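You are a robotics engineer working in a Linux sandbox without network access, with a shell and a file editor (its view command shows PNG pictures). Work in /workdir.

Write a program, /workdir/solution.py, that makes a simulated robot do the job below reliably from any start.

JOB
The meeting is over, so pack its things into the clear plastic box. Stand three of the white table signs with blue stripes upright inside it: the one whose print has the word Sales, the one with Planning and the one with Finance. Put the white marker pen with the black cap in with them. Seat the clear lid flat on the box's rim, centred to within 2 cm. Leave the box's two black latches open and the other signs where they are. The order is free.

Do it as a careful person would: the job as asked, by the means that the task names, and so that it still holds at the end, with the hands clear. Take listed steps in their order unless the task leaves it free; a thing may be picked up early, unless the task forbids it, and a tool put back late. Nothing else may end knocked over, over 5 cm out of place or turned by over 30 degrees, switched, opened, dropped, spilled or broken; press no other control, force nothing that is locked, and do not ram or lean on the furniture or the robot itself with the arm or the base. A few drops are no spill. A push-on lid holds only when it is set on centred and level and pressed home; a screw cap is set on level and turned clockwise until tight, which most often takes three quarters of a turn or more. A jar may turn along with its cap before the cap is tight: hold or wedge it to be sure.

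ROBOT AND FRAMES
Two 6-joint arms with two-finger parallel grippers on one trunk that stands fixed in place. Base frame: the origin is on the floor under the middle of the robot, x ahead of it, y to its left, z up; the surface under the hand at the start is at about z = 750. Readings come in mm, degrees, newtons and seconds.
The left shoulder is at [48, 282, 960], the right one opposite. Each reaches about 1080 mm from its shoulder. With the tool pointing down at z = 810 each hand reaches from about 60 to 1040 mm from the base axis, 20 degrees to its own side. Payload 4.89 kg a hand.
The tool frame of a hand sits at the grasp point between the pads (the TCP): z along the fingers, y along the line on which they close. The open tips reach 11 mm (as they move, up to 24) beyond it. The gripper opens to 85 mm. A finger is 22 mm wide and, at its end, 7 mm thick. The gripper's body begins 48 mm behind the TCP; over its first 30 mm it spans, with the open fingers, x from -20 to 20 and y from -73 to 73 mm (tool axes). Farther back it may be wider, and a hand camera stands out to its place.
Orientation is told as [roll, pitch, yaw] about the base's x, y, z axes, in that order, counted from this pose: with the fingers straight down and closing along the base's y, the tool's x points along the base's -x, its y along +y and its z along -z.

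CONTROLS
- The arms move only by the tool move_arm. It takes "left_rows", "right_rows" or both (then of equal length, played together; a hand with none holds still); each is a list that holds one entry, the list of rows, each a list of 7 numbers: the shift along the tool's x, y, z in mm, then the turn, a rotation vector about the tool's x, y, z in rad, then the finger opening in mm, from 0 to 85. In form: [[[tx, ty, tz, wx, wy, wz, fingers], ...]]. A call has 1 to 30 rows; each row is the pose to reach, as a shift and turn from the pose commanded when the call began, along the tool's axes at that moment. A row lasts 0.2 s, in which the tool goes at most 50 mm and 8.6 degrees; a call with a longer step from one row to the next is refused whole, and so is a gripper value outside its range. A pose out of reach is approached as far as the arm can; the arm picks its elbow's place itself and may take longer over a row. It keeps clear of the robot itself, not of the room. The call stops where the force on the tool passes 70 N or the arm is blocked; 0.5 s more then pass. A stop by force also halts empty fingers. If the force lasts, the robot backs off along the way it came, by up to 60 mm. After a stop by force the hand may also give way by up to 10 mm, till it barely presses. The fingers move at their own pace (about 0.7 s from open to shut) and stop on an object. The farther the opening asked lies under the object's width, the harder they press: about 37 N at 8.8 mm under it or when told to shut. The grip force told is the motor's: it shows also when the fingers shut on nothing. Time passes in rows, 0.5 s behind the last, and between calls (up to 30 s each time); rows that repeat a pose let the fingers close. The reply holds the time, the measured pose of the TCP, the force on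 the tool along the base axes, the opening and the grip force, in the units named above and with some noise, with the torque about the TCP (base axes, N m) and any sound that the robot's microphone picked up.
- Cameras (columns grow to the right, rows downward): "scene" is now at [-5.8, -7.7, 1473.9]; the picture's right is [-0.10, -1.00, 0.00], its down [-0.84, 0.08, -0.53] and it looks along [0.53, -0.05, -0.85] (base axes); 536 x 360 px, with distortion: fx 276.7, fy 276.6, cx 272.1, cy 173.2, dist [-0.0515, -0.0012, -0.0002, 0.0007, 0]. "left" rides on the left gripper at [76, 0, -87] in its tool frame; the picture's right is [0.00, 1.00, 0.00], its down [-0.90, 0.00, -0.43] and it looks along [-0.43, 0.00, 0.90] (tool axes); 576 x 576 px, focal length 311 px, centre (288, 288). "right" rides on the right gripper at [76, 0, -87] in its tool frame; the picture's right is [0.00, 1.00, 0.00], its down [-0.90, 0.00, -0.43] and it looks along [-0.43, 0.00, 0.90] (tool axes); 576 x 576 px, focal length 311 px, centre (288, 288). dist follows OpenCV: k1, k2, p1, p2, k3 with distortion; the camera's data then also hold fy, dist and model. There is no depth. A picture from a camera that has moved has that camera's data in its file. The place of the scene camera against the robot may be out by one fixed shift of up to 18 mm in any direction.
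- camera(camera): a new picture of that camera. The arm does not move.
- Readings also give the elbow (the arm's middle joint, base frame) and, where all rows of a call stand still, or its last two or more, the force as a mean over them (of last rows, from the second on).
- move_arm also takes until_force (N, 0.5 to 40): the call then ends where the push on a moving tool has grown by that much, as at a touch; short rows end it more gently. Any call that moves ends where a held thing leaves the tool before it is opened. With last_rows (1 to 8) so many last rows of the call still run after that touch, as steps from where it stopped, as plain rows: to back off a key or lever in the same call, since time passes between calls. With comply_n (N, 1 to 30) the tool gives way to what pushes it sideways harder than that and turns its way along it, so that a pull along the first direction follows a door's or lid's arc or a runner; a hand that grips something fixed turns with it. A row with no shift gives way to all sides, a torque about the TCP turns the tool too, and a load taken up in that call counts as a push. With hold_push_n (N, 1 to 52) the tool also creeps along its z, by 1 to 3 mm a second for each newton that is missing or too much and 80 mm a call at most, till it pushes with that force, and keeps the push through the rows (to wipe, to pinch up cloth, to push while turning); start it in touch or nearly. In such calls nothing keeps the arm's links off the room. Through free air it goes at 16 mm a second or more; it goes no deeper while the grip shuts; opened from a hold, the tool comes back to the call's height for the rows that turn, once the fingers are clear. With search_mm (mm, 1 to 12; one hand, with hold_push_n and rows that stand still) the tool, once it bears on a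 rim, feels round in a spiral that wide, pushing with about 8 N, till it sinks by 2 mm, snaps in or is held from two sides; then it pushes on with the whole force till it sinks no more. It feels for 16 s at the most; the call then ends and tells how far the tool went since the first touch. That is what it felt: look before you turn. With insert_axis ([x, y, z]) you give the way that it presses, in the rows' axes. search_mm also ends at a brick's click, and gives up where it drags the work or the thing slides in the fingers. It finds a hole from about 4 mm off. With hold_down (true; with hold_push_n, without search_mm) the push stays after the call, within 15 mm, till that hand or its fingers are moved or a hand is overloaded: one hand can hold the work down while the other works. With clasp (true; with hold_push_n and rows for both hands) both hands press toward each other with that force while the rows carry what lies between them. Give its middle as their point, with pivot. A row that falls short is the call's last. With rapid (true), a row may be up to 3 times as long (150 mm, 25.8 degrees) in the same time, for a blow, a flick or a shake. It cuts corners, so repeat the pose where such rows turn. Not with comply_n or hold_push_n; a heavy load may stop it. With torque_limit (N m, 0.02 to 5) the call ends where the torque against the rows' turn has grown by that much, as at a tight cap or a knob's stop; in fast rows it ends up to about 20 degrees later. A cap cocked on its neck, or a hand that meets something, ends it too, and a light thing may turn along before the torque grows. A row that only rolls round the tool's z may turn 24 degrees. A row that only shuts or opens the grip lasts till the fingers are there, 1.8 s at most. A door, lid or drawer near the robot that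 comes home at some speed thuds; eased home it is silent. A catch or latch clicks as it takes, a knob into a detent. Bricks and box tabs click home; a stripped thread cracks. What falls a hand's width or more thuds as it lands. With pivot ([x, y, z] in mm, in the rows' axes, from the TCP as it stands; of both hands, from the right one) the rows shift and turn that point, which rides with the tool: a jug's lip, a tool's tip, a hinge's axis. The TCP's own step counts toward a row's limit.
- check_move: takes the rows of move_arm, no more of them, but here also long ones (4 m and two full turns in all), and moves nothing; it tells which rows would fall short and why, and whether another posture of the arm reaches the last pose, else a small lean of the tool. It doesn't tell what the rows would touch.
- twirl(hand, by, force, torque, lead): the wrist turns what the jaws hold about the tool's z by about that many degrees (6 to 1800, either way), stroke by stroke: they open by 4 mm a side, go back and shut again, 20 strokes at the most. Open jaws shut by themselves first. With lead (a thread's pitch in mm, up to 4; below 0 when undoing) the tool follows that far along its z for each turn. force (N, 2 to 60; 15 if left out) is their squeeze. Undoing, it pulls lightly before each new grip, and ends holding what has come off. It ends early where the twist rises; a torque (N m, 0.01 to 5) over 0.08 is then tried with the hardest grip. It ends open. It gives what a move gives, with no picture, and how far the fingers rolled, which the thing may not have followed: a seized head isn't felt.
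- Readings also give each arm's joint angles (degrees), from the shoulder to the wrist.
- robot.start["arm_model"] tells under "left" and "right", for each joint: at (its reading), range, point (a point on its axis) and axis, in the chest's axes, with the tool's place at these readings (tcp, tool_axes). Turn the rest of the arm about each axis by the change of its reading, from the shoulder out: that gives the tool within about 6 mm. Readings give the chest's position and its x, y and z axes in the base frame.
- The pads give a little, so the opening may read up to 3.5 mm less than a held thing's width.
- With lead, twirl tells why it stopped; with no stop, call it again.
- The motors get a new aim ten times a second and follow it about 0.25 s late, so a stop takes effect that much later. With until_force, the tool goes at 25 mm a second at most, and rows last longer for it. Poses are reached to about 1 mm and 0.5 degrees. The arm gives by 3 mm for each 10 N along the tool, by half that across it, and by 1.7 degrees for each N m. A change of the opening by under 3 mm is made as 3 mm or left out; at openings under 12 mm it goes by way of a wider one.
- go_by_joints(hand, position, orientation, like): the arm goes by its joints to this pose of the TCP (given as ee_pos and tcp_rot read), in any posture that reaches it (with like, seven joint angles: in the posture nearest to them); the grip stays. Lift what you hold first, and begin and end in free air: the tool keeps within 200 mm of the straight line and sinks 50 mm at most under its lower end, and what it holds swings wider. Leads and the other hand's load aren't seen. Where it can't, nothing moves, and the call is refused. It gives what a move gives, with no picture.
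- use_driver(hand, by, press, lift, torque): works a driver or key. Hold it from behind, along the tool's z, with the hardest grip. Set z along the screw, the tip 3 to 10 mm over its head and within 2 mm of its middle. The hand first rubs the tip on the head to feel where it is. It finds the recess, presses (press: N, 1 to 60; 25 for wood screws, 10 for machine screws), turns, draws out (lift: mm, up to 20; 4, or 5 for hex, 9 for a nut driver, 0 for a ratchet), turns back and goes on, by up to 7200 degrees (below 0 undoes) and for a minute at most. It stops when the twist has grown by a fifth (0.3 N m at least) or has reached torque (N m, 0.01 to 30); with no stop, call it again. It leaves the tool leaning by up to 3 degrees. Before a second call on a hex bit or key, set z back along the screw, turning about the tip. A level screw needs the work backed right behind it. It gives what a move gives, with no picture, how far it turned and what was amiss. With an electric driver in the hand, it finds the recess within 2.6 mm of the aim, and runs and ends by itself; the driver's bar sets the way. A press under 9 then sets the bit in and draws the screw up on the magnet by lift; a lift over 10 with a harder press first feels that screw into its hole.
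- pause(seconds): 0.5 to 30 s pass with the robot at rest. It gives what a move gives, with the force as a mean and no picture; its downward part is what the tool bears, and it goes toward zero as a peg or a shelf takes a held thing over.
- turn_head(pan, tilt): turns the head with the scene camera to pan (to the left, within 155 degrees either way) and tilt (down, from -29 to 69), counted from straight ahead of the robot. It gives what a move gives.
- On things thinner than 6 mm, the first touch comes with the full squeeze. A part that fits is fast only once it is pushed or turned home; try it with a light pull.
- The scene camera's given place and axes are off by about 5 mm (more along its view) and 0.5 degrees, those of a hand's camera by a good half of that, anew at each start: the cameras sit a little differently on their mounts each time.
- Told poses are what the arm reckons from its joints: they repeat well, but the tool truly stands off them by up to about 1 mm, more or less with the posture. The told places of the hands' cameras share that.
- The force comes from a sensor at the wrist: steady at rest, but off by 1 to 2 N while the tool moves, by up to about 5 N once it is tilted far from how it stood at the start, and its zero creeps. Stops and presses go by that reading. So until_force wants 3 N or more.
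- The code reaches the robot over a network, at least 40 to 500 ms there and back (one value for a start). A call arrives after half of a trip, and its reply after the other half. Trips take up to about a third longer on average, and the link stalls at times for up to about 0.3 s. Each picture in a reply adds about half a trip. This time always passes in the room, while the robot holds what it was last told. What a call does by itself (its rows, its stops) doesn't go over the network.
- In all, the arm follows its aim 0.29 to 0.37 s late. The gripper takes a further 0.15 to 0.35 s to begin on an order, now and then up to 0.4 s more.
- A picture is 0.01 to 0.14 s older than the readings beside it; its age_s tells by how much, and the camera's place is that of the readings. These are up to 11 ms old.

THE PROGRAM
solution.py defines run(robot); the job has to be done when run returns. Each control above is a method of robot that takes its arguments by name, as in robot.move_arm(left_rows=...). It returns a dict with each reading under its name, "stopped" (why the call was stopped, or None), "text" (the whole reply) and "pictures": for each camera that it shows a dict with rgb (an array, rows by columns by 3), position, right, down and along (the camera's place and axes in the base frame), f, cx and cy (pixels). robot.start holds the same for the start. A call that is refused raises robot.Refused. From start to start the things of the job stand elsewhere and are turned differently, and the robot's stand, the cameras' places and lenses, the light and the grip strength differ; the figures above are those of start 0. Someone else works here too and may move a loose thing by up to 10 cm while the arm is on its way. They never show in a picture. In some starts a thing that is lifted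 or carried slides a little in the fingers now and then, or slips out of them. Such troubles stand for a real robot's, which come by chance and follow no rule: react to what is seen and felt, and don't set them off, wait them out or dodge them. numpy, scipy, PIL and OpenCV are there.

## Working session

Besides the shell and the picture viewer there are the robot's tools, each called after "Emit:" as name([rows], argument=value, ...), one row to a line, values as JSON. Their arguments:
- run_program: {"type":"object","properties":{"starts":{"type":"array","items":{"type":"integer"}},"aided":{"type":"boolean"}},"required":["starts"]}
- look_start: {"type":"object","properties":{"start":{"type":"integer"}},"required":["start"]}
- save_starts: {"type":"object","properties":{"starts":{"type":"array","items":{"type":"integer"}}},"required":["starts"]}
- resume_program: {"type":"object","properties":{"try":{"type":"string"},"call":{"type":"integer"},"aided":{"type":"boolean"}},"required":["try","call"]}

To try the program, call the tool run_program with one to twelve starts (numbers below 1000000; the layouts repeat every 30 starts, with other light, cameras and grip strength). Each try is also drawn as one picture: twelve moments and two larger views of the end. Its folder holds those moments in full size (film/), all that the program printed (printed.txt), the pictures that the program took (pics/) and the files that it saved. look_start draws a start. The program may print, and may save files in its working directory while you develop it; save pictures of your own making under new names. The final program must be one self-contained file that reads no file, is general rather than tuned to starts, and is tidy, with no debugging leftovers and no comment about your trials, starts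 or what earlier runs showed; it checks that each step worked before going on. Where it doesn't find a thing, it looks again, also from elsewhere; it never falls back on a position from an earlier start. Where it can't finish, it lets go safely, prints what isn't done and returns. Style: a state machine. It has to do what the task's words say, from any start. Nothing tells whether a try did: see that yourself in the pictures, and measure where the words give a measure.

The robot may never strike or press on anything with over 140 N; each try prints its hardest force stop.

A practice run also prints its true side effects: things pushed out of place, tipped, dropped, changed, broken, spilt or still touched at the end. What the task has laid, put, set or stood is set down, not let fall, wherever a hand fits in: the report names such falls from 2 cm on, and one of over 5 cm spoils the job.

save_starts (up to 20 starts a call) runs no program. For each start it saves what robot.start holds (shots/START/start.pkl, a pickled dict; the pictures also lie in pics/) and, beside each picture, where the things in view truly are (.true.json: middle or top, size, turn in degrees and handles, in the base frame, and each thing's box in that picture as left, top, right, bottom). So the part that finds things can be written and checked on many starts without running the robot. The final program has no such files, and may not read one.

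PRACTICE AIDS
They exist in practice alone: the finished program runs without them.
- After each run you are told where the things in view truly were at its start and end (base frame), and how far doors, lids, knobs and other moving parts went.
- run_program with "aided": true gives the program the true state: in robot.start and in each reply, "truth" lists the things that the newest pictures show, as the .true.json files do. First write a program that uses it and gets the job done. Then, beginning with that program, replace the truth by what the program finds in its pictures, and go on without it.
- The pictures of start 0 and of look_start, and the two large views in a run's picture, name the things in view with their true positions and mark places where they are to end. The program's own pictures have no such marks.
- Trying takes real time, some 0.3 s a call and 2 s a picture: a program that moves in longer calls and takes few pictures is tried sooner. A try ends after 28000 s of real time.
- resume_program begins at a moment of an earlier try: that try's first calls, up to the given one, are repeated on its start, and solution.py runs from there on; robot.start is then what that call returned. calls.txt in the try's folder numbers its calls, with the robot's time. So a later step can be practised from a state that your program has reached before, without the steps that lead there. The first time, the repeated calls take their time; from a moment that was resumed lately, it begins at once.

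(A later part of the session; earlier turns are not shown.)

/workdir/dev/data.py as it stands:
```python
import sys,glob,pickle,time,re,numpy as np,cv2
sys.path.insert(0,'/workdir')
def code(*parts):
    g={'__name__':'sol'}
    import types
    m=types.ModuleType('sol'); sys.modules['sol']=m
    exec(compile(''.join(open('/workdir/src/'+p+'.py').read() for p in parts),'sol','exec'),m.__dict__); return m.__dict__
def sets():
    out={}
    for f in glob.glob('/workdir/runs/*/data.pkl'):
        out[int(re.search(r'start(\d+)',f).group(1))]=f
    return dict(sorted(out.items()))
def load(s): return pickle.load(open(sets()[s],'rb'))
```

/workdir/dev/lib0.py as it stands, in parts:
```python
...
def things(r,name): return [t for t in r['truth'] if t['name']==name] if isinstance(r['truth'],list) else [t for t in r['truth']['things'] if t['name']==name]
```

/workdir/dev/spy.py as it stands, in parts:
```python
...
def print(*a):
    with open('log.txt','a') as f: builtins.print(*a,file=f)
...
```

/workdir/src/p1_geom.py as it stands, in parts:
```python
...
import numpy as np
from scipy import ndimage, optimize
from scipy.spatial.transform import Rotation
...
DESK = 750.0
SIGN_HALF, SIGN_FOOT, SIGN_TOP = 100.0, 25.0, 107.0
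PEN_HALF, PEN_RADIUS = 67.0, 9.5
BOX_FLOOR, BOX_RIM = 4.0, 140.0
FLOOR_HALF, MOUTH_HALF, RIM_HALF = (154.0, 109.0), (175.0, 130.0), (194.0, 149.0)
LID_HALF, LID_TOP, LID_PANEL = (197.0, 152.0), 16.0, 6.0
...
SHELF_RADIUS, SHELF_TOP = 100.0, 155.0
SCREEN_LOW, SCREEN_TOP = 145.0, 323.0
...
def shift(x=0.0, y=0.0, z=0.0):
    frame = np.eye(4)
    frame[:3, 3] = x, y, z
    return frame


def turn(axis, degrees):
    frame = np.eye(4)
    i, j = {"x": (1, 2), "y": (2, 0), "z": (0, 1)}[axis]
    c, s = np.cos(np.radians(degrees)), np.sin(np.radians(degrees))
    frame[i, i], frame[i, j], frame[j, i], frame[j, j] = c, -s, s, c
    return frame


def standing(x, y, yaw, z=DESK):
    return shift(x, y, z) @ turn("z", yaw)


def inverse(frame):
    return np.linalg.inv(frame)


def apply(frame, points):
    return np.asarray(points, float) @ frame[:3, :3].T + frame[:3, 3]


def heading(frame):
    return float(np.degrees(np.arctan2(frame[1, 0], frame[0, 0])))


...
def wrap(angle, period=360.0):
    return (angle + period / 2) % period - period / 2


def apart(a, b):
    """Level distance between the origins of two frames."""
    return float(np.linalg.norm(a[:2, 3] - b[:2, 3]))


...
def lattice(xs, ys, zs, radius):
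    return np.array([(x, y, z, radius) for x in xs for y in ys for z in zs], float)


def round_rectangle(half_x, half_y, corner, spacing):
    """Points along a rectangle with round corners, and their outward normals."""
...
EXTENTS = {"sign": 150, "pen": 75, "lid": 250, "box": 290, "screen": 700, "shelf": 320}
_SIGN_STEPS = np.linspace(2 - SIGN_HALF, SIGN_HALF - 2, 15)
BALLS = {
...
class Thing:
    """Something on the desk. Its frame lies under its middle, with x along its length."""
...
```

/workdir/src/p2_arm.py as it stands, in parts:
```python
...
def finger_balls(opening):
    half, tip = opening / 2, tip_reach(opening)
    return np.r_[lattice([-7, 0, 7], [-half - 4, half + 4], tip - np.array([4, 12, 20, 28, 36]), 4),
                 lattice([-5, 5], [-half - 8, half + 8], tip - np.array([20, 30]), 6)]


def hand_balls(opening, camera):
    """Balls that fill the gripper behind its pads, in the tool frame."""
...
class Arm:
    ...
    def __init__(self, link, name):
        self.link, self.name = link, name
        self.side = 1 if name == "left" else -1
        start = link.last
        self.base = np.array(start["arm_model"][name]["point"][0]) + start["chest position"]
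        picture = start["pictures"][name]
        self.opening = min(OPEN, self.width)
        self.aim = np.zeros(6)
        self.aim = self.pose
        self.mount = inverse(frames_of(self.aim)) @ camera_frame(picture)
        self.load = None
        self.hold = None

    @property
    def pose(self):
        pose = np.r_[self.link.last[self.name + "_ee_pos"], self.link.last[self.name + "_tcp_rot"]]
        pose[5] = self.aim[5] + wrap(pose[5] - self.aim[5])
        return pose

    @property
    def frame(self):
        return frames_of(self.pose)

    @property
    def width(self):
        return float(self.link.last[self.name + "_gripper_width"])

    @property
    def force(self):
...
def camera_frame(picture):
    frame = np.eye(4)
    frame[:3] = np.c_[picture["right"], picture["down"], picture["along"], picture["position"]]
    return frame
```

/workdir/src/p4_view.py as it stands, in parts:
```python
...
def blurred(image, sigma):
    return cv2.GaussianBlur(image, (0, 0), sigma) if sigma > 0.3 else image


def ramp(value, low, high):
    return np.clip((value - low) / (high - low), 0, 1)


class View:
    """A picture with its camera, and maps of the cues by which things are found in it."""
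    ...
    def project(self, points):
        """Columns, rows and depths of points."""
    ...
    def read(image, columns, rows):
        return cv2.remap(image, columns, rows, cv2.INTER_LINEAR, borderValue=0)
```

View /workdir/viz/a.png

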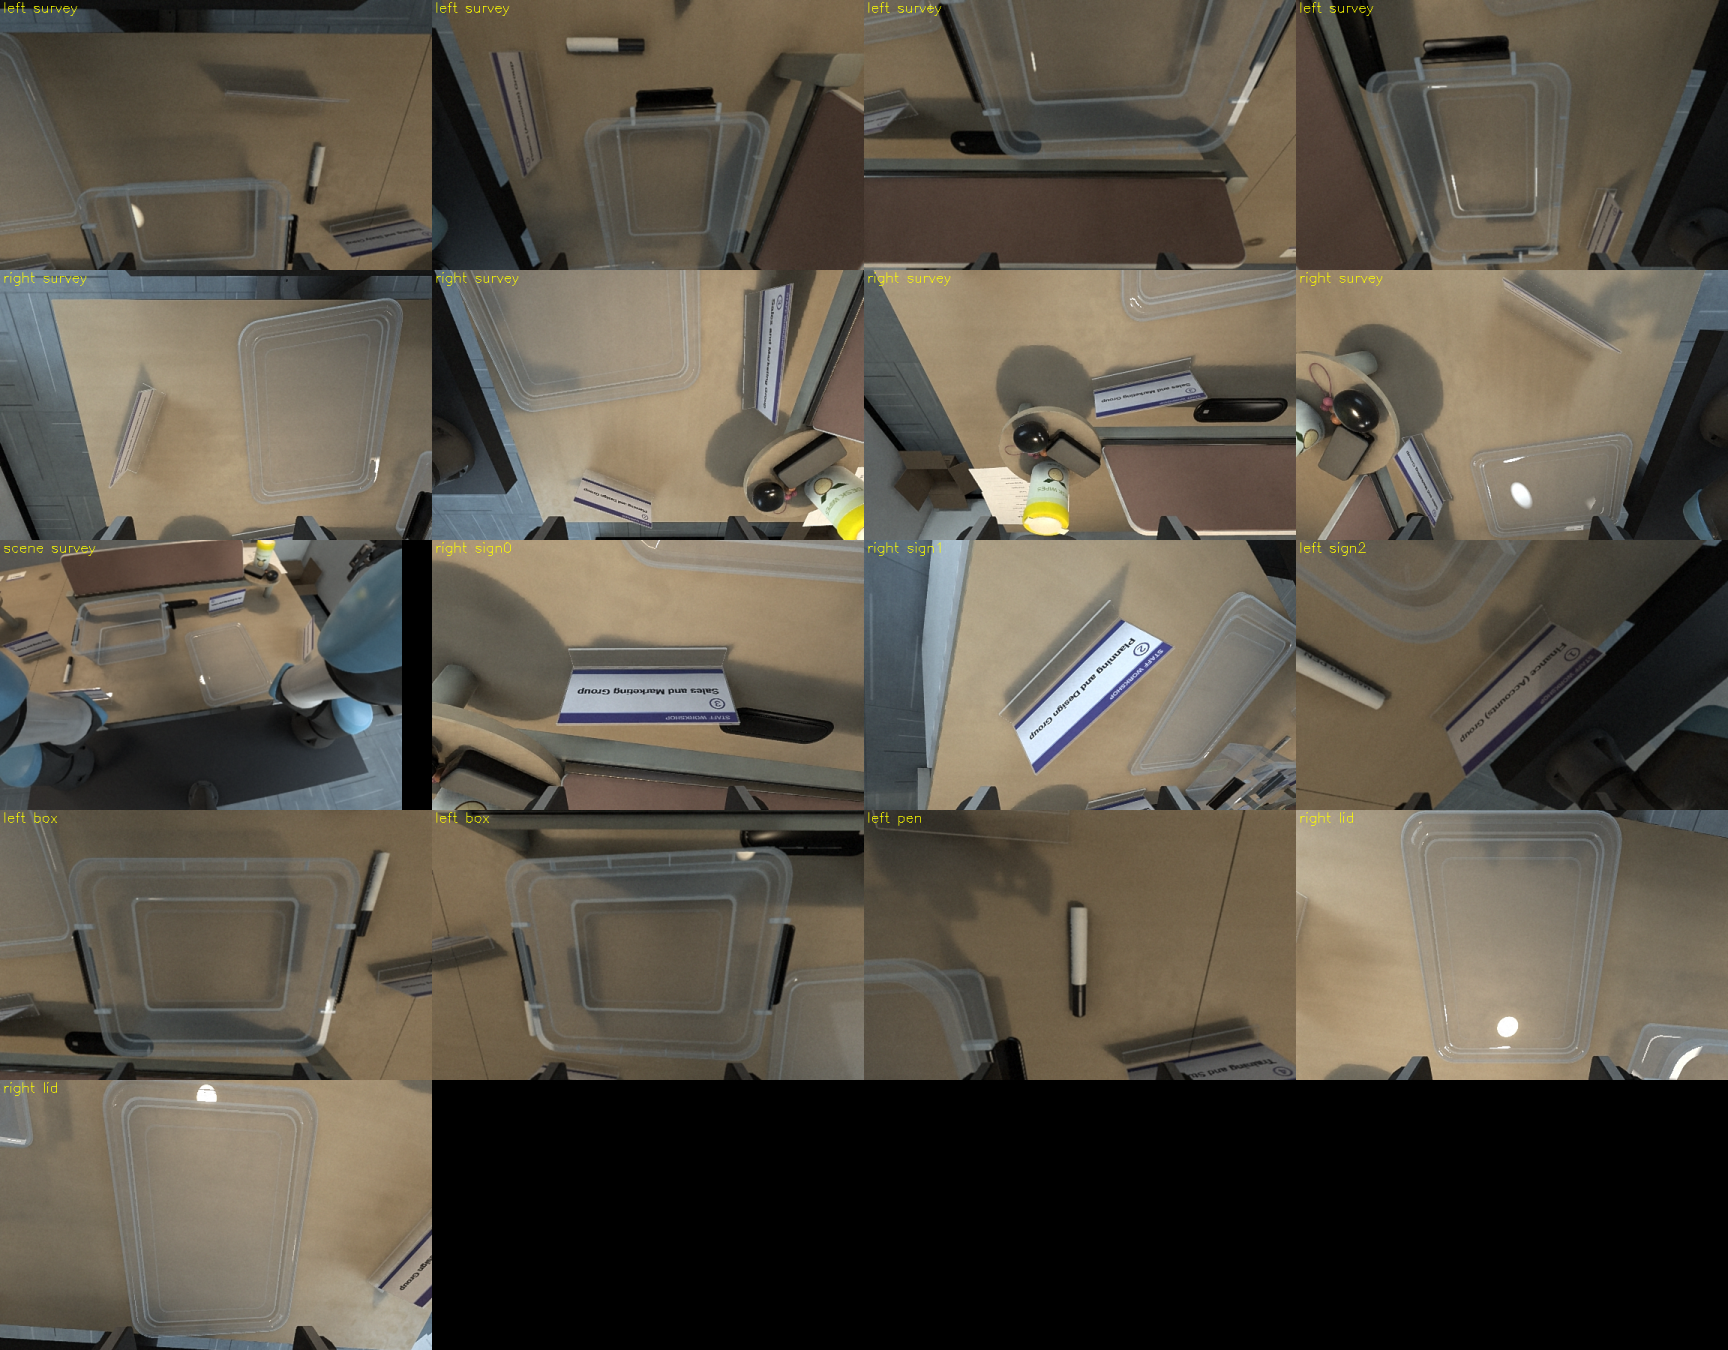

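```bash
cd /workdir; cat >> dev/data.py <<'E'
def mk(v,d):
    hid=[]
    if v['cam']!='scene':
        b=np.r_[hand_balls(v['width'],d['mounts'][v['cam']][:3,3])[:-2],finger_balls(v['width'])]; hid=[np.c_[apply(v['tool'],b[:,:3]),b[:,3]+2]]
    return View(v,v['cam'],hid)
E
cat > /tmp/c1.py <<'E'
exec(open('/workdir/dev/data.py').read())
globals().update(code('p1_geom','p2_arm','p3_plan','p4_view'))
np.set_printoptions(precision=2,suppress=True,linewidth=200)
for s in sets():
    d=load(s)
    for v in d['views']:
        V=mk(v,d); L=np.log(blurred(np.float32(v['rgb']),.6)+10)
        def col(F,P,how=np.median):
            c,r,_=V.project(apply(F,P)[None]); x=V.read(L,c,r)[0]; m=how(x,0); return '(%.2f %+.2f %+.2f)'%(m[1],m[0]-m[1],m[2]-m[1])
        if v['tag'] in('sign0','sign2'):
            F=d['truth'][v['tag']]; xs=np.linspace(-80,80,30)
            print(s,v['cam'][0],v['tag'],'top',col(F,[[x,0,96] for x in xs]),'white',col(F,[[x,0,32] for x in xs]),'desk',col(F,[[x,y,0] for x in(-140,140) for y in range(-80,80,10)]),'all',np.median(L[:330].reshape(-1,3),0)@[[0,1,0],[1,-1,-1],[0,0,1]])
        if v['tag']=='pen':
            F=d['truth']['pen']
            print(s,'  pen body',col(F,[[x,0,15] for x in range(-55,10,3)]),'cap',col(F,[[x,0,15] for x in range(30,60,3)]),'desk',col(F,[[x,y,0] for x in range(-60,60,5) for y in(-30,30)]))
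        if v['tag']=='survey' and v is d['views'][2]:
            F=standing(889+d['d'][0],75+d['d'][1],90)
            print(s,'  screen',col(F,[[x,0,z] for x in range(-100,300,10) for z in(180,230,280)]))
E
python /tmp/c1.py
```

```text
0   screen (4.34 +0.18 -0.10)
0 r sign0 top (4.15 +0.02 +0.56) white (5.14 -0.04 +0.06) desk (4.61 +0.06 -0.11) all [ 4.72  0.07 -0.13]
0 r sign2 top (4.19 -0.03 +0.54) white (5.10 -0.07 +0.09) desk (4.48 -0.00 -0.09) all [ 4.51  0.05 -0.11]
0   pen body (5.01 +0.00 -0.04) cap (3.39 +0.04 -0.04) desk (4.53 +0.11 -0.19)
1   screen (4.56 +0.28 -0.20)
1 r sign0 top (4.48 +0.08 +0.48) white (5.39 +0.02 -0.03) desk (4.66 +0.10 -0.20) all [ 4.72  0.11 -0.19]
1 l sign2 top (4.29 +0.04 +0.39) white (5.05 +0.02 -0.01) desk (4.59 +0.13 -0.20) all [ 4.51  0.11 -0.13]
1   pen body (4.97 +0.04 -0.07) cap (3.32 +0.07 -0.05) desk (4.47 +0.13 -0.19)
2   screen (4.55 +0.16 -0.06)
2 r sign0 top (4.49 +0.06 +0.57) white (5.43 +0.00 +0.03) desk (5.09 +0.10 -0.17) all [ 5.09  0.09 -0.16]
2 l sign2 top (3.87 -0.04 +0.62) white (4.76 -0.08 +0.12) desk (4.61 +0.03 -0.08) all [ 4.75 -0.04 -0.03]
2   pen body (5.14 -0.03 +0.01) cap (3.81 +0.01 +0.01) desk (4.54 +0.07 -0.14)
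3   screen (4.22 +0.21 -0.16)
3 r sign0 top (4.19 +0.04 +0.55) white (5.13 -0.04 +0.05) desk (4.64 +0.05 -0.12) all [ 4.88  0.1  -0.18]
3 l sign2 top (3.78 +0.12 +0.33) white (4.71 +0.06 -0.09) desk (4.49 +0.12 -0.23) all [ 4.48  0.06 -0.17]
3   pen body (5.15 +0.05 -0.11) cap (4.74 +0.08 -0.12) desk (4.62 +0.14 -0.25)
4   screen (4.54 +0.28 -0.15)
4 r sign0 top (4.33 +0.06 +0.56) white (5.27 -0.01 +0.02) desk (4.72 +0.15 -0.23) all [ 4.72  0.12 -0.2 ]
4 l sign2 top (3.91 +0.09 +0.54) white (4.92 +0.03 +0.02) desk (4.44 +0.19 -0.22) all [ 4.44  0.17 -0.18]
4   pen body (5.02 +0.12 -0.12) cap (4.54 +0.14 -0.16) desk (4.51 +0.21 -0.26)
5   screen (4.23 +0.20 -0.11)
5 r sign0 top (4.15 +0.02 +0.56) white (5.12 -0.04 +0.06) desk (4.82 +0.04 -0.16) all [ 4.9   0.09 -0.17]
5 l sign2 top (3.90 -0.07 +0.54) white (4.68 -0.07 +0.08) desk (4.33 +0.06 -0.14) all [ 4.3   0.05 -0.09]
5   pen body (5.01 -0.00 -0.04) cap (3.32 +0.03 -0.00) desk (4.54 +0.10 -0.19)
6   screen (4.17 +0.27 -0.14)
6 r sign0 top (3.98 +0.04 +0.56) white (4.98 -0.03 +0.06) desk (4.64 +0.10 -0.11) all [ 4.79  0.09 -0.18]
6 l sign2 top (3.81 +0.15 +0.34) white (4.71 +0.08 -0.02) desk (4.27 +0.08 -0.09) all [ 4.49  0.12 -0.13]
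6   pen body (5.25 +0.08 -0.08) cap (4.40 +0.11 -0.10) desk (4.79 +0.16 -0.22)
7   screen (4.55 +0.25 -0.19)
7 r sign0 top (4.29 +0.01 +0.47) white (5.24 -0.04 +0.00) desk (4.62 +0.05 -0.16) all [ 4.76  0.05 -0.15]
7 l sign2 top (4.01 +0.05 +0.51) white (4.98 -0.00 -0.01) desk (4.54 +0.09 -0.18) all [ 4.61  0.06 -0.13]
7   pen body (5.04 +0.03 -0.07) cap (3.38 +0.03 -0.04) desk (4.55 +0.12 -0.22)
8   screen (4.16 +0.31 -0.24)
8 r sign0 top (3.95 +0.06 +0.40) white (4.85 +0.03 -0.06) desk (4.51 +0.11 -0.20) all [ 4.78  0.11 -0.2 ]
8 l sign2 top (3.64 +0.11 +0.45) white (4.63 +0.05 -0.06) desk (4.47 +0.16 -0.22) all [ 4.5   0.12 -0.2 ]
8   pen body (5.26 +0.08 -0.11) cap (4.35 +0.10 -0.12) desk (4.79 +0.17 -0.24)
9   screen (4.31 +0.27 -0.22)
9 r sign0 top (3.92 +0.10 +0.41) white (4.85 +0.05 -0.04) desk (4.79 +0.15 -0.24) all [ 4.73  0.13 -0.21]
9 l sign2 top (3.74 +0.07 +0.45) white (4.63 +0.00 -0.03) desk (4.58 +0.12 -0.22) all [ 4.55  0.08 -0.15]
9   pen body (5.43 +0.05 -0.09) cap (4.55 +0.07 -0.11) desk (4.96 +0.14 -0.22)
10   screen (4.35 +0.26 -0.20)
10 l sign0 top (4.19 +0.12 +0.21) white (4.87 +0.04 -0.05) desk (4.41 +0.09 -0.14) all [ 4.72  0.09 -0.16]
10 l sign2 top (3.73 +0.04 +0.48) white (4.58 -0.02 +0.00) desk (4.57 +0.12 -0.21) all [ 4.53  0.07 -0.15]
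10   pen body (5.31 +0.06 -0.10) cap (4.23 +0.09 -0.12) desk (4.86 +0.15 -0.25)
12   screen (4.42 +0.23 -0.07)
12 r sign0 top (4.73 -0.00 +0.22) white (4.94 +0.01 +0.04) desk (4.60 +0.10 -0.13) all [ 4.77  0.07 -0.09]
12 l sign2 top (3.98 -0.01 +0.59) white (4.93 -0.03 +0.10) desk (4.72 +0.07 -0.07) all [ 4.82  0.03 -0.01]
12   pen body (5.33 -0.00 +0.05) cap (3.86 +0.01 +0.10) desk (4.89 +0.07 -0.08)
```

```bash
cd /workdir; cat > /tmp/m2.py <<'E'
exec(open('/workdir/dev/data.py').read())
ims=[]
for s in sets():
    d=load(s)
    for v in d['views']:
        if v['tag'] not in sys.argv[1:]: continue
        im=v['rgb'][:340,:,::-1].copy()
        cv2.putText(im,str(s)+v['cam']+' '+v['tag'],(4,16),0,.6,(0,255,255),1); ims.append(cv2.resize(im,None,fx=.7,fy=.7,interpolation=cv2.INTER_AREA))
while len(ims)%4: ims.append(np.zeros_like(ims[0]))
cv2.imwrite('/workdir/viz/a.png',np.vstack([np.hstack(ims[k:k+4]) for k in range(0,len(ims),4)]))
E
python /tmp/m2.py sign0 pen
```

```text
(no output)
```

View /workdir/viz/a.png

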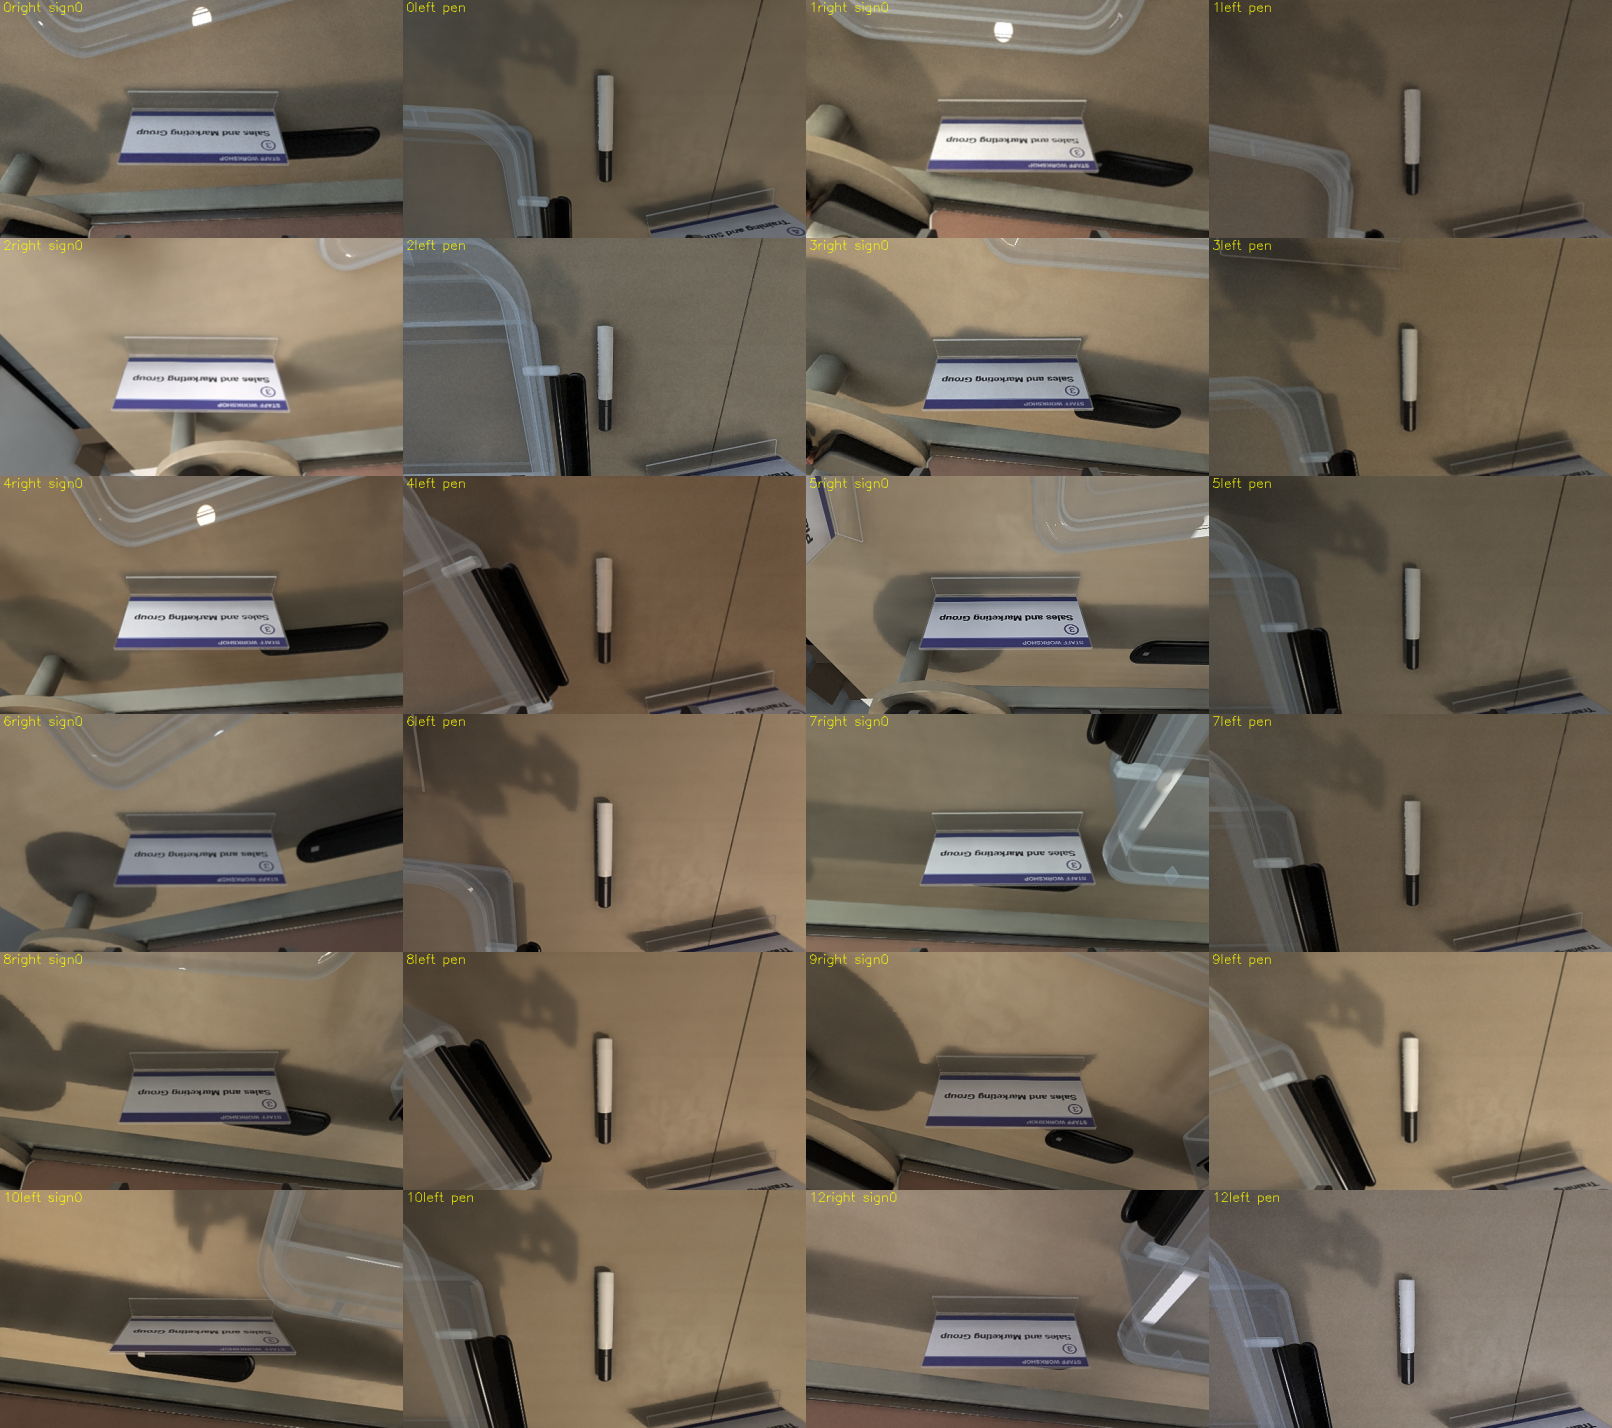

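```bash
cd /workdir; cat > /tmp/c2.py <<'E'
exec(open('/workdir/dev/data.py').read())
globals().update(code('p1_geom','p2_arm','p3_plan','p4_view'))
rows=[]
for s,k in ((2,6),(8,2),(12,1),(9,5),(3,0)):
    d=load(s); v=d['views'][k]
    r,g,b=cv2.split(np.log(blurred(np.float32(v['rgb']),.6)+10)); grey=(r+g+b)/3
    m=r-2*g+b
    blue=ramp(m,.1,.4)*ramp(b-r,0,.15)
    pink=ramp(blurred(m,1.5),-.02,.06)*ramp(r-b,.05,.2)
    w=grey+ (b-r)
    white=np.tanh((w-blurred(w,14))/.4)
    row=[v['rgb'][:,:,::-1]]+[cv2.cvtColor(np.uint8(x*255),8) for x in(blue,pink,white/2+.5)]
    rows.append(cv2.resize(np.hstack(row)[:350],None,fx=.7,fy=.7,interpolation=cv2.INTER_AREA))
cv2.imwrite('/workdir/viz/a.png',np.vstack(rows))
E
python /tmp/c2.py
```

```text
(no output)
```

View /workdir/viz/a.png

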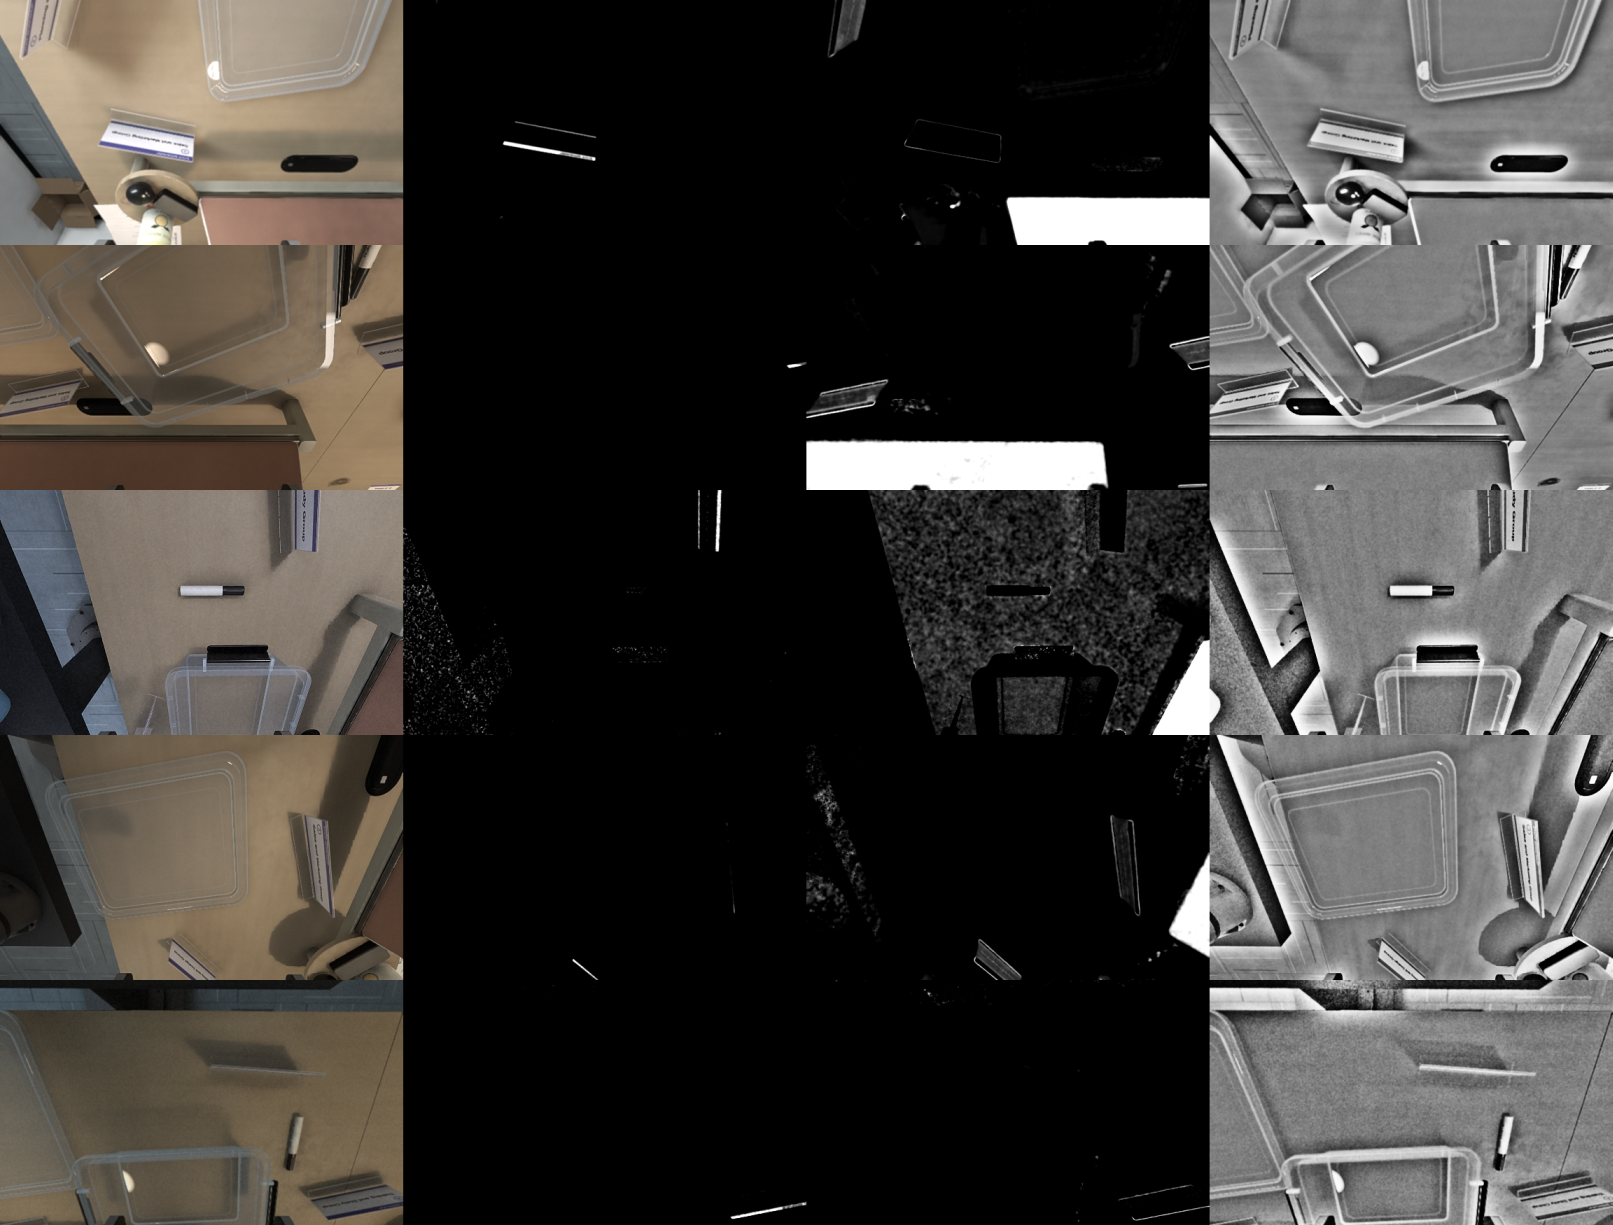

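```bash
cd /workdir; cat > src/p4_view.py <<'E'

# ---------------------------------------------------------------- pictures


def blurred(image, sigma):
    return cv2.GaussianBlur(image, (0, 0), sigma) if sigma > 0.3 else image


def ramp(value, low, high):
    return np.clip((value - low) / (high - low), 0, 1)


def contrast(image, sigma, scale):
    return np.tanh((image - blurred(image, sigma)) / scale)


def marks(xs, ys, zs, weight):
    """A grid of points that share a weight."""
    return lattice(xs, ys, zs, weight / (len(xs) * len(ys) * len(zs)))


def rings(half, corner, profile):
    """Weighted points on rings, each given by its inset from an outline, its height and its weight."""
    out = []
    for inset, z, weight in profile:
        points = round_rectangle(half[0] - inset, half[1] - inset, max(12, corner - 0.6 * inset), 12)[0]
        out.append(np.c_[points, np.tile([z, weight / len(points)], (len(points), 1))])
    return np.concatenate(out)


def _patterns():
    """For each kind of thing, where each cue is expected to be high (weight above 0) or low."""
    card, ends, beyond = np.linspace(-95, 95, 25), [-94, 94], [-103, 103]
    body, cap = np.linspace(-63, 17, 13), np.linspace(26, 62, 7)
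    axis, panel, sides = [PEN_RADIUS], np.linspace(-380, 380, 40), np.linspace(SCREEN_LOW + 25, SCREEN_TOP - 25, 12)
    return {
        "box": {"line": rings(RIM_HALF, 35, [
            (38.5, 3, 0.28), (31, 3, -0.1), (47.5, 3, -0.1), (59, 2, 0.1),
            (17.5, 112, 0.1), (3, 137, 0.2), (-3, 145, -0.12)])},
        "lid": {"line": rings(LID_HALF, 35, [
            (-6, 8, -0.22), (1.5, 8, 0.2), (16, 8, -0.12), (29.5, 4, 0.18), (38, 4, -0.13), (50.5, 4, 0.15)])},
        "sign": {"violet": np.r_[marks(card, [0], [93, 100], 0.2), marks(card, [0], [14], 0.1),
                                 marks(card, [0], [30, 78, 114], -0.3),
                                 marks(ends, [0], [14, 93, 100], 0.04), marks(beyond, [0], [14, 93, 100], -0.04)],
                 "light": np.r_[marks(card, [0], [24, 36, 70, 84], 0.12), marks(card, [0], [14, 93, 100], -0.12),
                                marks(ends, [0], [24, 36, 70, 84], 0.04),
                                marks(beyond, [0], [24, 36, 70, 84], -0.04)]},
        "pen": {"white": np.r_[marks(body, [-5, 0, 5], axis, 0.3), marks(body, [-14, 14], axis, -0.17),
                               marks(cap, [-6, -2, 2, 6], axis, -0.25), marks(cap, [-15, 15], axis, 0.12),
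                               marks([-63, 17], [-4, 4], axis, 0.06), marks([-72, 25], [-4, 4], axis, -0.06),
                               marks([72], [-4, 4], axis, 0.02), marks([63], [-4, 4], axis, -0.02)]},
        "screen": {"pink": np.r_[marks(panel, [0], [SCREEN_LOW + 8, SCREEN_TOP - 8], 0.3),
                                 marks(panel, [0], [SCREEN_LOW - 8, SCREEN_TOP + 8], -0.3),
                                 marks([-397, 397], [0], sides, 0.2), marks([-413, 413], [0], sides, -0.2)]}}


PATTERNS = _patterns()
SYMMETRY = {"box": 180, "lid": 180, "sign": 180, "pen": 360, "screen": 360}


class View:
    """A picture with its camera, and maps of the cues by which things are found in it."""

    def __init__(self, picture, arm):
        self.arm = arm
        self.told = camera_frame(picture)
        self.focal = picture["f"]
        self.centre = np.array([picture["cx"], picture["cy"]]) - 0.5
        red, green, blue = cv2.split(np.log(blurred(np.float32(picture["rgb"]), 0.6) + 10))
        self.grey = (red + green + blue) / 3
        magenta = red - 2 * green + blue
        self.cues = {
            "seen": np.ones_like(self.grey),
            "line": contrast(blurred(blue - 0.5 * red, 0.6), 3, 0.025),
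            "violet": contrast(blurred(magenta, 0.8), 8, 0.2),
            "light": contrast(self.grey, 8, 0.3),
            "white": contrast(self.grey + blue - red, 14, 0.5),
            "pink": ramp(blurred(magenta, 1.5), 0.0, 0.07) * ramp(red - blue, 0.05, 0.2)}
        self.free = np.ones_like(self.grey)
        self.maps = {}
        fingers = np.r_[hand_balls(arm.width, arm.mount[:3, 3])[:-2], finger_balls(arm.width)]
        self.hide(apply(inverse(arm.mount), fingers[:, :3]), fingers[:, 3] + 2)

    @property
    def frame(self):
        return self.told @ self.arm.lens_error

    @property
    def eye(self):
        return self.frame[:3, 3]

    def pixels(self, local):
        """Columns and rows of points that are given in the camera's frame."""
        scale = self.focal / np.maximum(local[..., 2], 1e-3)
        return (np.float32(np.clip(local[..., 0] * scale + self.centre[0], -3000, 3000)),
                np.float32(np.clip(local[..., 1] * scale + self.centre[1], -3000, 3000)))

    def hide(self, centres, radii):
        """Blank the part of the picture that these balls cover."""
        for column, row, centre, radius in zip(*self.pixels(centres), centres, radii):
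            if centre[2] > radius:
                size = self.focal * radius * np.linalg.norm(centre) / centre[2] ** 2
                cv2.circle(self.free, (int(column), int(row)), int(size) + 2, 0, -1)

    def map(self, cue, sigma):
        """The cue smoothed by so many pixels, zero where the picture is blanked."""
        key = cue, min(round(2 * sigma) / 2, 8)
        if key not in self.maps:
            self.maps[key] = blurred(self.cues[cue] * self.free, key[1])
        return self.maps[key]

    def read(self, image, local):
        return cv2.remap(image, *self.pixels(local), cv2.INTER_LINEAR, borderValue=0)

    def scale(self, point):
        """Pixels to the millimetre at this point."""
        return self.focal / max(np.linalg.norm(point - self.eye), 100)

    def match(self, kind, local_frames, sigma):
        """How well the kind's pattern fits at each of these frames, given in the camera's frame."""
        score = 0
        for cue, points in PATTERNS[kind].items():
            local = points[:, :3] @ local_frames[:, :3, :3].transpose(0, 2, 1) + local_frames[:, None, :3, 3]
            score = score + self.read(self.map(cue, sigma), local) @ points[:, 3]
        return score

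    def score(self, thing):
        return float(self.match(thing.kind, (inverse(self.frame) @ thing.frame)[None], 0)[0])

    def share(self, thing):
        """How much of the thing's pattern lies in the picture."""
        points = np.concatenate(list(PATTERNS[thing.kind].values()))
        seen = self.read(self.free, apply(inverse(self.frame) @ thing.frame, points[:, :3])[None])[0]
        return float(np.average(seen, weights=np.abs(points[:, 3])))


# ---------------------------------------------------------------- finding things

FLAT, FREE = (0, 1, 5), (0, 1, 2, 3, 4, 5)


def nudges(steps, degrees):
    """Frames for small steps: three shifts in mm, three turns in units of so many degrees."""
    frames = np.tile(np.eye(4), (len(steps), 1, 1))
    frames[:, :3, :3] = Rotation.from_rotvec(steps[:, 3:] * degrees, degrees=True).as_matrix()
    frames[:, :3, 3] = steps[:, :3]
    return frames


def fit(views, things, blurs, freedom=FLAT, arms=()):
    """Move the things to where their patterns fit the views best, from coarse to fine.

    For the arms that are given, the error of the camera's place is fitted along with them.
    """
    probes = np.r_[np.zeros((1, 6)), 0.25 * np.eye(6), -0.25 * np.eye(6)]
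    pairs = [(view, k) for view in views for k, thing in enumerate(things) if view.share(thing) > 0.05]
    mask = np.ones((len(things) + len(arms), 6))
    mask[:len(things)] = np.isin(np.arange(6), freedom)
    centres = [shift(*thing.middle) for thing in things]
    sizes = [50 / EXTENTS[thing.kind] for thing in things]

    def placed(steps):
        return [centre @ nudges(step + probes, size) @ inverse(centre) @ thing.frame
                for centre, step, size, thing in zip(centres, steps, sizes, things)]

    def cost(flat, blur):
        steps = flat.reshape(-1, 6)
        frames = placed(steps)
        errors = {arm: nudges(step + probes, 0.12) for arm, step in zip(arms, steps[len(things):])}
        slope = np.zeros_like(steps)
        slope[len(things):] = 0.004 * steps[len(things):]
        total = 0.002 * np.sum(steps[len(things):] ** 2)
        for view, k in pairs:
            sigma = blur * view.scale(things[k].middle)
            cameras = inverse(view.told @ errors[view.arm]) if view.arm in errors else inverse(view.frame)[None]
            scores = view.match(things[k].kind, np.r_[cameras[0] @ frames[k], cameras[1:] @ frames[k][0]], sigma)
            total -= scores[0]
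            slope[k] -= 2 * (scores[1:7] - scores[7:13])
            if view.arm in errors:
                slope[len(things) + arms.index(view.arm)] -= 2 * (scores[13:19] - scores[19:25])
        return 30 * total, 30 * (slope * mask).ravel()

    flat = np.zeros(mask.size)
    for blur in blurs:
        flat = optimize.minimize(cost, flat, (blur,), "L-BFGS-B", jac=True,
                                 options={"maxiter": 25, "maxfun": 40, "ftol": 1e-4}).x
    steps = flat.reshape(-1, 6)
    for thing, frames in zip(things, placed(steps)):
        thing.frame = frames[0]
    for arm, step in zip(arms, steps[len(things):]):
        arm.lens_error = nudges(step[None], 0.12)[0]


def sweep(views, kind, rest, region, yaws, count, cell=3.0):
    """The best places in the region (x from, x to, y from, y to) for a thing that rests in this attitude."""
    reach = int(max(np.linalg.norm(apply(rest, points[:, :3])[:, :2], axis=1).max()
                    for points in PATTERNS[kind].values()) / cell) + 2
    xs, ys = (np.arange(low - reach * cell, high + reach * cell, cell) for low, high in (region[:2], region[2:]))
    grid = np.stack(np.meshgrid(xs, ys, 0.0, indexing="ij"), -1)[:, :, 0].astype(np.float32)
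    layers = []
    for cue, points in PATTERNS[kind].items():
        places = apply(rest, points[:, :3])
        levels = np.round(places[:, 2] / 8)
        for level in np.unique(levels):
            chosen = levels == level
            plane = grid + np.float32([0, 0, places[chosen, 2].mean()])
            image = sum(view.read(view.map(cue, 0.5 * cell * view.focal / max(view.eye[2] - plane[0, 0, 2], 100)),
                                  (plane - np.float32(view.eye)) @ np.float32(view.frame[:3, :3]))
                        for view in views)
            layers.append((fft.rfft2(image, [fft.next_fast_len(n, True) for n in image.shape]),
                           places[chosen], points[chosen, 3]))
    shape = [fft.next_fast_len(n, True) for n in grid.shape[:2]]
    best, best_yaw = np.full(grid.shape[:2], -np.inf)[reach:-reach, reach:-reach], 0
    for yaw in yaws:
        total = 0
        for spectrum, places, weights in layers:
            kernel = np.zeros(shape, np.float32)
            cells = np.round(apply(turn("z", yaw), places)[:, :2] / cell).astype(int)
            np.add.at(kernel, (-cells[:, 0], -cells[:, 1]), weights)
            total = total + spectrum * fft.rfft2(kernel)
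        score = fft.irfft2(total, shape)[reach:len(xs) - reach, reach:len(ys) - reach]
        best_yaw = np.where(score > best, yaw, best_yaw)
        best = np.maximum(best, score)
    peaks = np.argwhere(best == ndimage.maximum_filter(best, int(30 / cell)))
    peaks = sorted(peaks, key=lambda peak: -best[tuple(peak)])[:count]
    return [Thing(kind, standing(xs[i + reach], ys[j + reach], best_yaw[i, j], 0) @ rest) for i, j in peaks]
E
python - <<'E'
import re
p='/workdir/src/p1_geom.py'; s=open(p).read()
s=s.replace("from scipy import ndimage, optimize","from scipy import fft, ndimage, optimize")
s=s.replace('''    @property
    def place(self):
        return self.frame[:3, 3]
''','''    @property
    def place(self):
        return self.frame[:3, 3]

    @property
    def middle(self):
        return apply(self.frame, [0, 0, HEIGHTS[self.kind] / 2])
''')
s=s.replace('''_SIGN_STEPS =''','''HEIGHTS = {"sign": SIGN_TOP, "pen": 2 * PEN_RADIUS, "lid": LID_TOP, "box": BOX_RIM,
           "screen": SCREEN_LOW + SCREEN_TOP, "shelf": SHELF_TOP}
_SIGN_STEPS =''')
open(p,'w').write(s)
p='/workdir/src/p2_arm.py'; s=open(p).read()
s=s.replace("        self.load = None\n","        self.lens_error = np.eye(4)\n        self.load = None\n")
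open(p,'w').write(s)
p='/workdir/dev/data.py'; s=open(p).read()
s=s[:s.index('def mk(')]+'''class FA:
    def __init__(s,name,mount): s.name=name; s.mount=mount; s.lens_error=np.eye(4); s.width=85.
def views_of(d):
    A={k:FA(k,m) for k,m in d['mounts'].items()}; out=[]
    for v in d['views']:
        if v['cam']=='scene': continue
        A[v['cam']].width=v['width']; V=View(v,A[v['cam']]); V.tag=v['tag']; V.rgb=v['rgb']; out.append(V)
    return out,list(A.values())
def err(F,T,period=180):
    e=(inverse(T)@F)[:3,3]; return '(%+.1f %+.1f %+.1f°)'%(e[0],e[1],wrap(heading(F)-heading(T),period))
def truth_of(d):
    t=dict(d['truth']); dx,dy=d['d']; t['screen']=standing(889+dx,75+dy,90); t['sign3']=standing(700+dx,700+dy,-76)
    return t
np.set_printoptions(precision=2,suppress=True,linewidth=200)
'''
open(p,'w').write(s)
E
cat > /tmp/s1.py <<'E'
exec(open('/workdir/dev/data.py').read())
globals().update(code('p1_geom','p2_arm','p3_plan','p4_view'))
for s in map(int,sys.argv[2:]):
    d=load(s); V,A=views_of(d); S=[v for v in V if v.tag=='survey']; T=truth_of(d)
    for kind in sys.argv[1].split(','):
        t0=time.time()
        yaws={'box':np.arange(0,180,2),'lid':np.arange(0,180,2),'sign':np.arange(0,180,4),'pen':np.arange(0,360,8),'screen':np.arange(80,101,1)}[kind]
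        c=sweep(S,kind,shift(z=DESK),(180,950,-850,800),yaws,8 if kind=='sign' else 3,4.)
        t1=time.time(); out=[]
        for th in c:
            fit(S,[th],(3,1))
            k=min((k for k in T if kind in k),key=lambda k:apart(T[k],th.frame))
            sc=[v.score(th) for v in S]
            out.append('%.2f/%.2f %s'%(sum(sc),max(sc),k[-1]+err(th.frame,T[k],SYMMETRY[kind]) if apart(T[k],th.frame)<40 else 'x'))
        print(s,kind,'%.1f %.1f'%(t1-t0,time.time()-t1),' | '.join(out))
E
python /tmp/s1.py box,lid,sign,pen,screen 0 1 2 3
```

```text
0 box 1.0 0.3 3.02/0.65 x(+0.5 -1.5 -0.2°) | 1.88/0.44 x(-23.8 -1.4 -0.2°) | 1.70/0.45 x
0 lid 0.5 0.4 2.36/0.55 d(-1.0 +0.7 +0.1°) | 1.60/0.42 d(+27.5 +0.7 +0.0°) | 1.54/0.38 d(-22.6 +0.6 +0.2°)
0 sign 1.1 0.7 1.58/0.57 0(+0.2 +3.7 -0.4°) | 1.24/0.36 2(+1.5 -0.8 +0.6°) | 1.58/0.57 0(+0.2 +3.6 -0.5°) | 1.29/0.42 1(+0.8 +2.7 -0.3°) | 1.24/0.35 2(+1.4 -0.7 +0.6°) | 0.85/0.25 x | 0.70/0.39 3(+4.0 -5.1 -0.0°) | 0.31/0.11 x
0 pen 0.1 0.2 1.70/0.57 n(-0.7 -0.8 +2.5°) | 1.48/0.44 x | 1.20/0.30 x
0 screen 2.2 0.3 0.40/0.12 n(+5.0 +3.5 +0.1°) | 0.39/0.18 x | 0.32/0.11 x
1 box 0.7 0.2 2.16/0.70 x(+2.4 -0.5 +0.3°) | 1.27/0.46 x(-17.2 -0.4 +0.1°) | 0.99/0.35 x
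1 lid 0.3 0.2 1.00/0.27 x | 0.99/0.29 x | 0.86/0.29 x
1 sign 0.6 0.4 1.09/0.43 0(-5.9 +1.3 -1.7°) | 0.73/0.34 2(+1.9 +3.1 +0.1°) | 0.55/0.37 3(-5.7 +3.4 -0.5°) | 0.44/0.27 3(+29.0 +3.0 -0.4°) | 0.48/0.24 x | 0.45/0.26 1(+0.6 -6.3 +0.2°) | 0.31/0.11 x | 0.33/0.13 x
1 pen 0.1 0.1 1.20/0.27 x | 1.10/0.49 n(+4.8 +1.0 +0.3°) | 1.19/0.25 x
1 screen 1.3 0.1 0.52/0.18 n(+0.9 -1.2 -1.0°) | 0.39/0.16 x | 0.38/0.17 x
2 box 0.6 0.2 2.44/0.68 x(-1.2 +1.1 +0.2°) | 1.56/0.42 x(-23.9 +1.0 +0.3°) | 1.53/0.44 x(+18.2 +1.2 +0.3°)
2 lid 0.4 0.2 1.70/0.48 d(+0.1 +3.0 +0.0°) | 1.32/0.37 d(+29.4 +3.2 +0.3°) | 1.14/0.30 d(-20.7 +2.8 -0.0°)
2 sign 0.8 0.6 1.92/0.53 0(-0.8 +2.1 -0.6°) | 0.81/0.35 3(-3.5 +4.7 -1.0°) | 0.62/0.31 x | 0.46/0.33 1(+0.1 +2.4 +0.1°) | 0.55/0.40 2(-4.0 -2.0 +0.6°) | 0.37/0.13 x | 0.28/0.12 0(-17.4 +23.4 -16.7°) | 0.55/0.40 2(-3.9 -2.0 +0.5°)
2 pen 0.1 0.1 1.29/0.36 x | 1.14/0.33 x | 1.07/0.25 x
2 screen 1.7 0.2 0.60/0.25 n(-5.9 -6.2 +0.0°) | 0.52/0.21 x | 0.49/0.21 x
3 box 0.8 0.3 2.21/0.64 x(+2.6 +1.5 -0.1°) | 1.35/0.44 x(+24.6 +1.4 +0.0°) | 1.30/0.43 x(-19.2 +1.6 -0.1°)
3 lid 0.5 0.4 1.67/0.65 d(+0.4 -1.5 +0.3°) | 1.22/0.39 d(+0.3 -25.5 +0.3°) | 1.09/0.46 d(-21.9 -1.9 +0.1°)
3 sign 1.0 0.6 2.06/0.59 0(+0.5 -1.5 +0.0°) | 0.71/0.43 1(-0.5 +1.2 +0.4°) | 0.57/0.43 2(+2.4 +2.0 +0.5°) | 0.48/0.37 3(+10.6 +2.1 -0.2°) | 0.47/0.37 3(+27.3 +2.0 -0.1°) | 0.26/0.09 x | 0.41/0.33 2(-29.3 +1.7 +0.6°) | 0.30/0.09 x
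3 pen 0.1 0.1 1.22/0.28 x | 1.16/0.37 x | 1.21/0.57 n(+3.2 -4.9 -2.8°)
3 screen 1.6 0.2 0.62/0.16 n(+9.7 -2.0 -0.1°) | 0.55/0.20 n(-25.3 -1.9 -0.2°) | 0.47/0.13 x
```

```bash
cd /workdir; cat > /tmp/c3.py <<'E'
exec(open('/workdir/dev/data.py').read())
globals().update(code('p1_geom','p2_arm','p3_plan','p4_view'))
d=load(1); V,A=views_of(d); T=truth_of(d); rows=[]
lid=Thing('lid',T['lid'])
print([(v.tag,round(v.share(lid),2),round(v.score(lid),2)) for v in V])
for v in V[4:8]:
    rows.append(np.hstack([v.rgb[:340,:,::-1],cv2.cvtColor(np.uint8(v.cues['line'][:340]*127+128),8)]))
cv2.imwrite('/workdir/viz/a.png',cv2.resize(np.hstack([np.vstack(rows[:2]),np.vstack(rows[2:])]),None,fx=.75,fy=.75,interpolation=cv2.INTER_AREA))
E
python /tmp/c3.py
```

```text
[('survey', 0.11, 0.02), ('survey', 0.66, 0.07), ('survey', 0.01, 0.0), ('survey', 0.0, 0.0), ('survey', 1.0, 0.07), ('survey', 1.0, 0.11), ('survey', 0.44, 0.11), ('survey', 1.0, 0.15), ('sign0', 0.18, 0.08), ('sign1', 1.0, -0.01), ('sign2', 0.0, 0.0), ('box', 0.17, -0.02), ('box', 0.25, 0.02), ('pen', 0.0, 0.0), ('lid', 0.95, -0.05), ('lid', 0.96, -0.16)]
```

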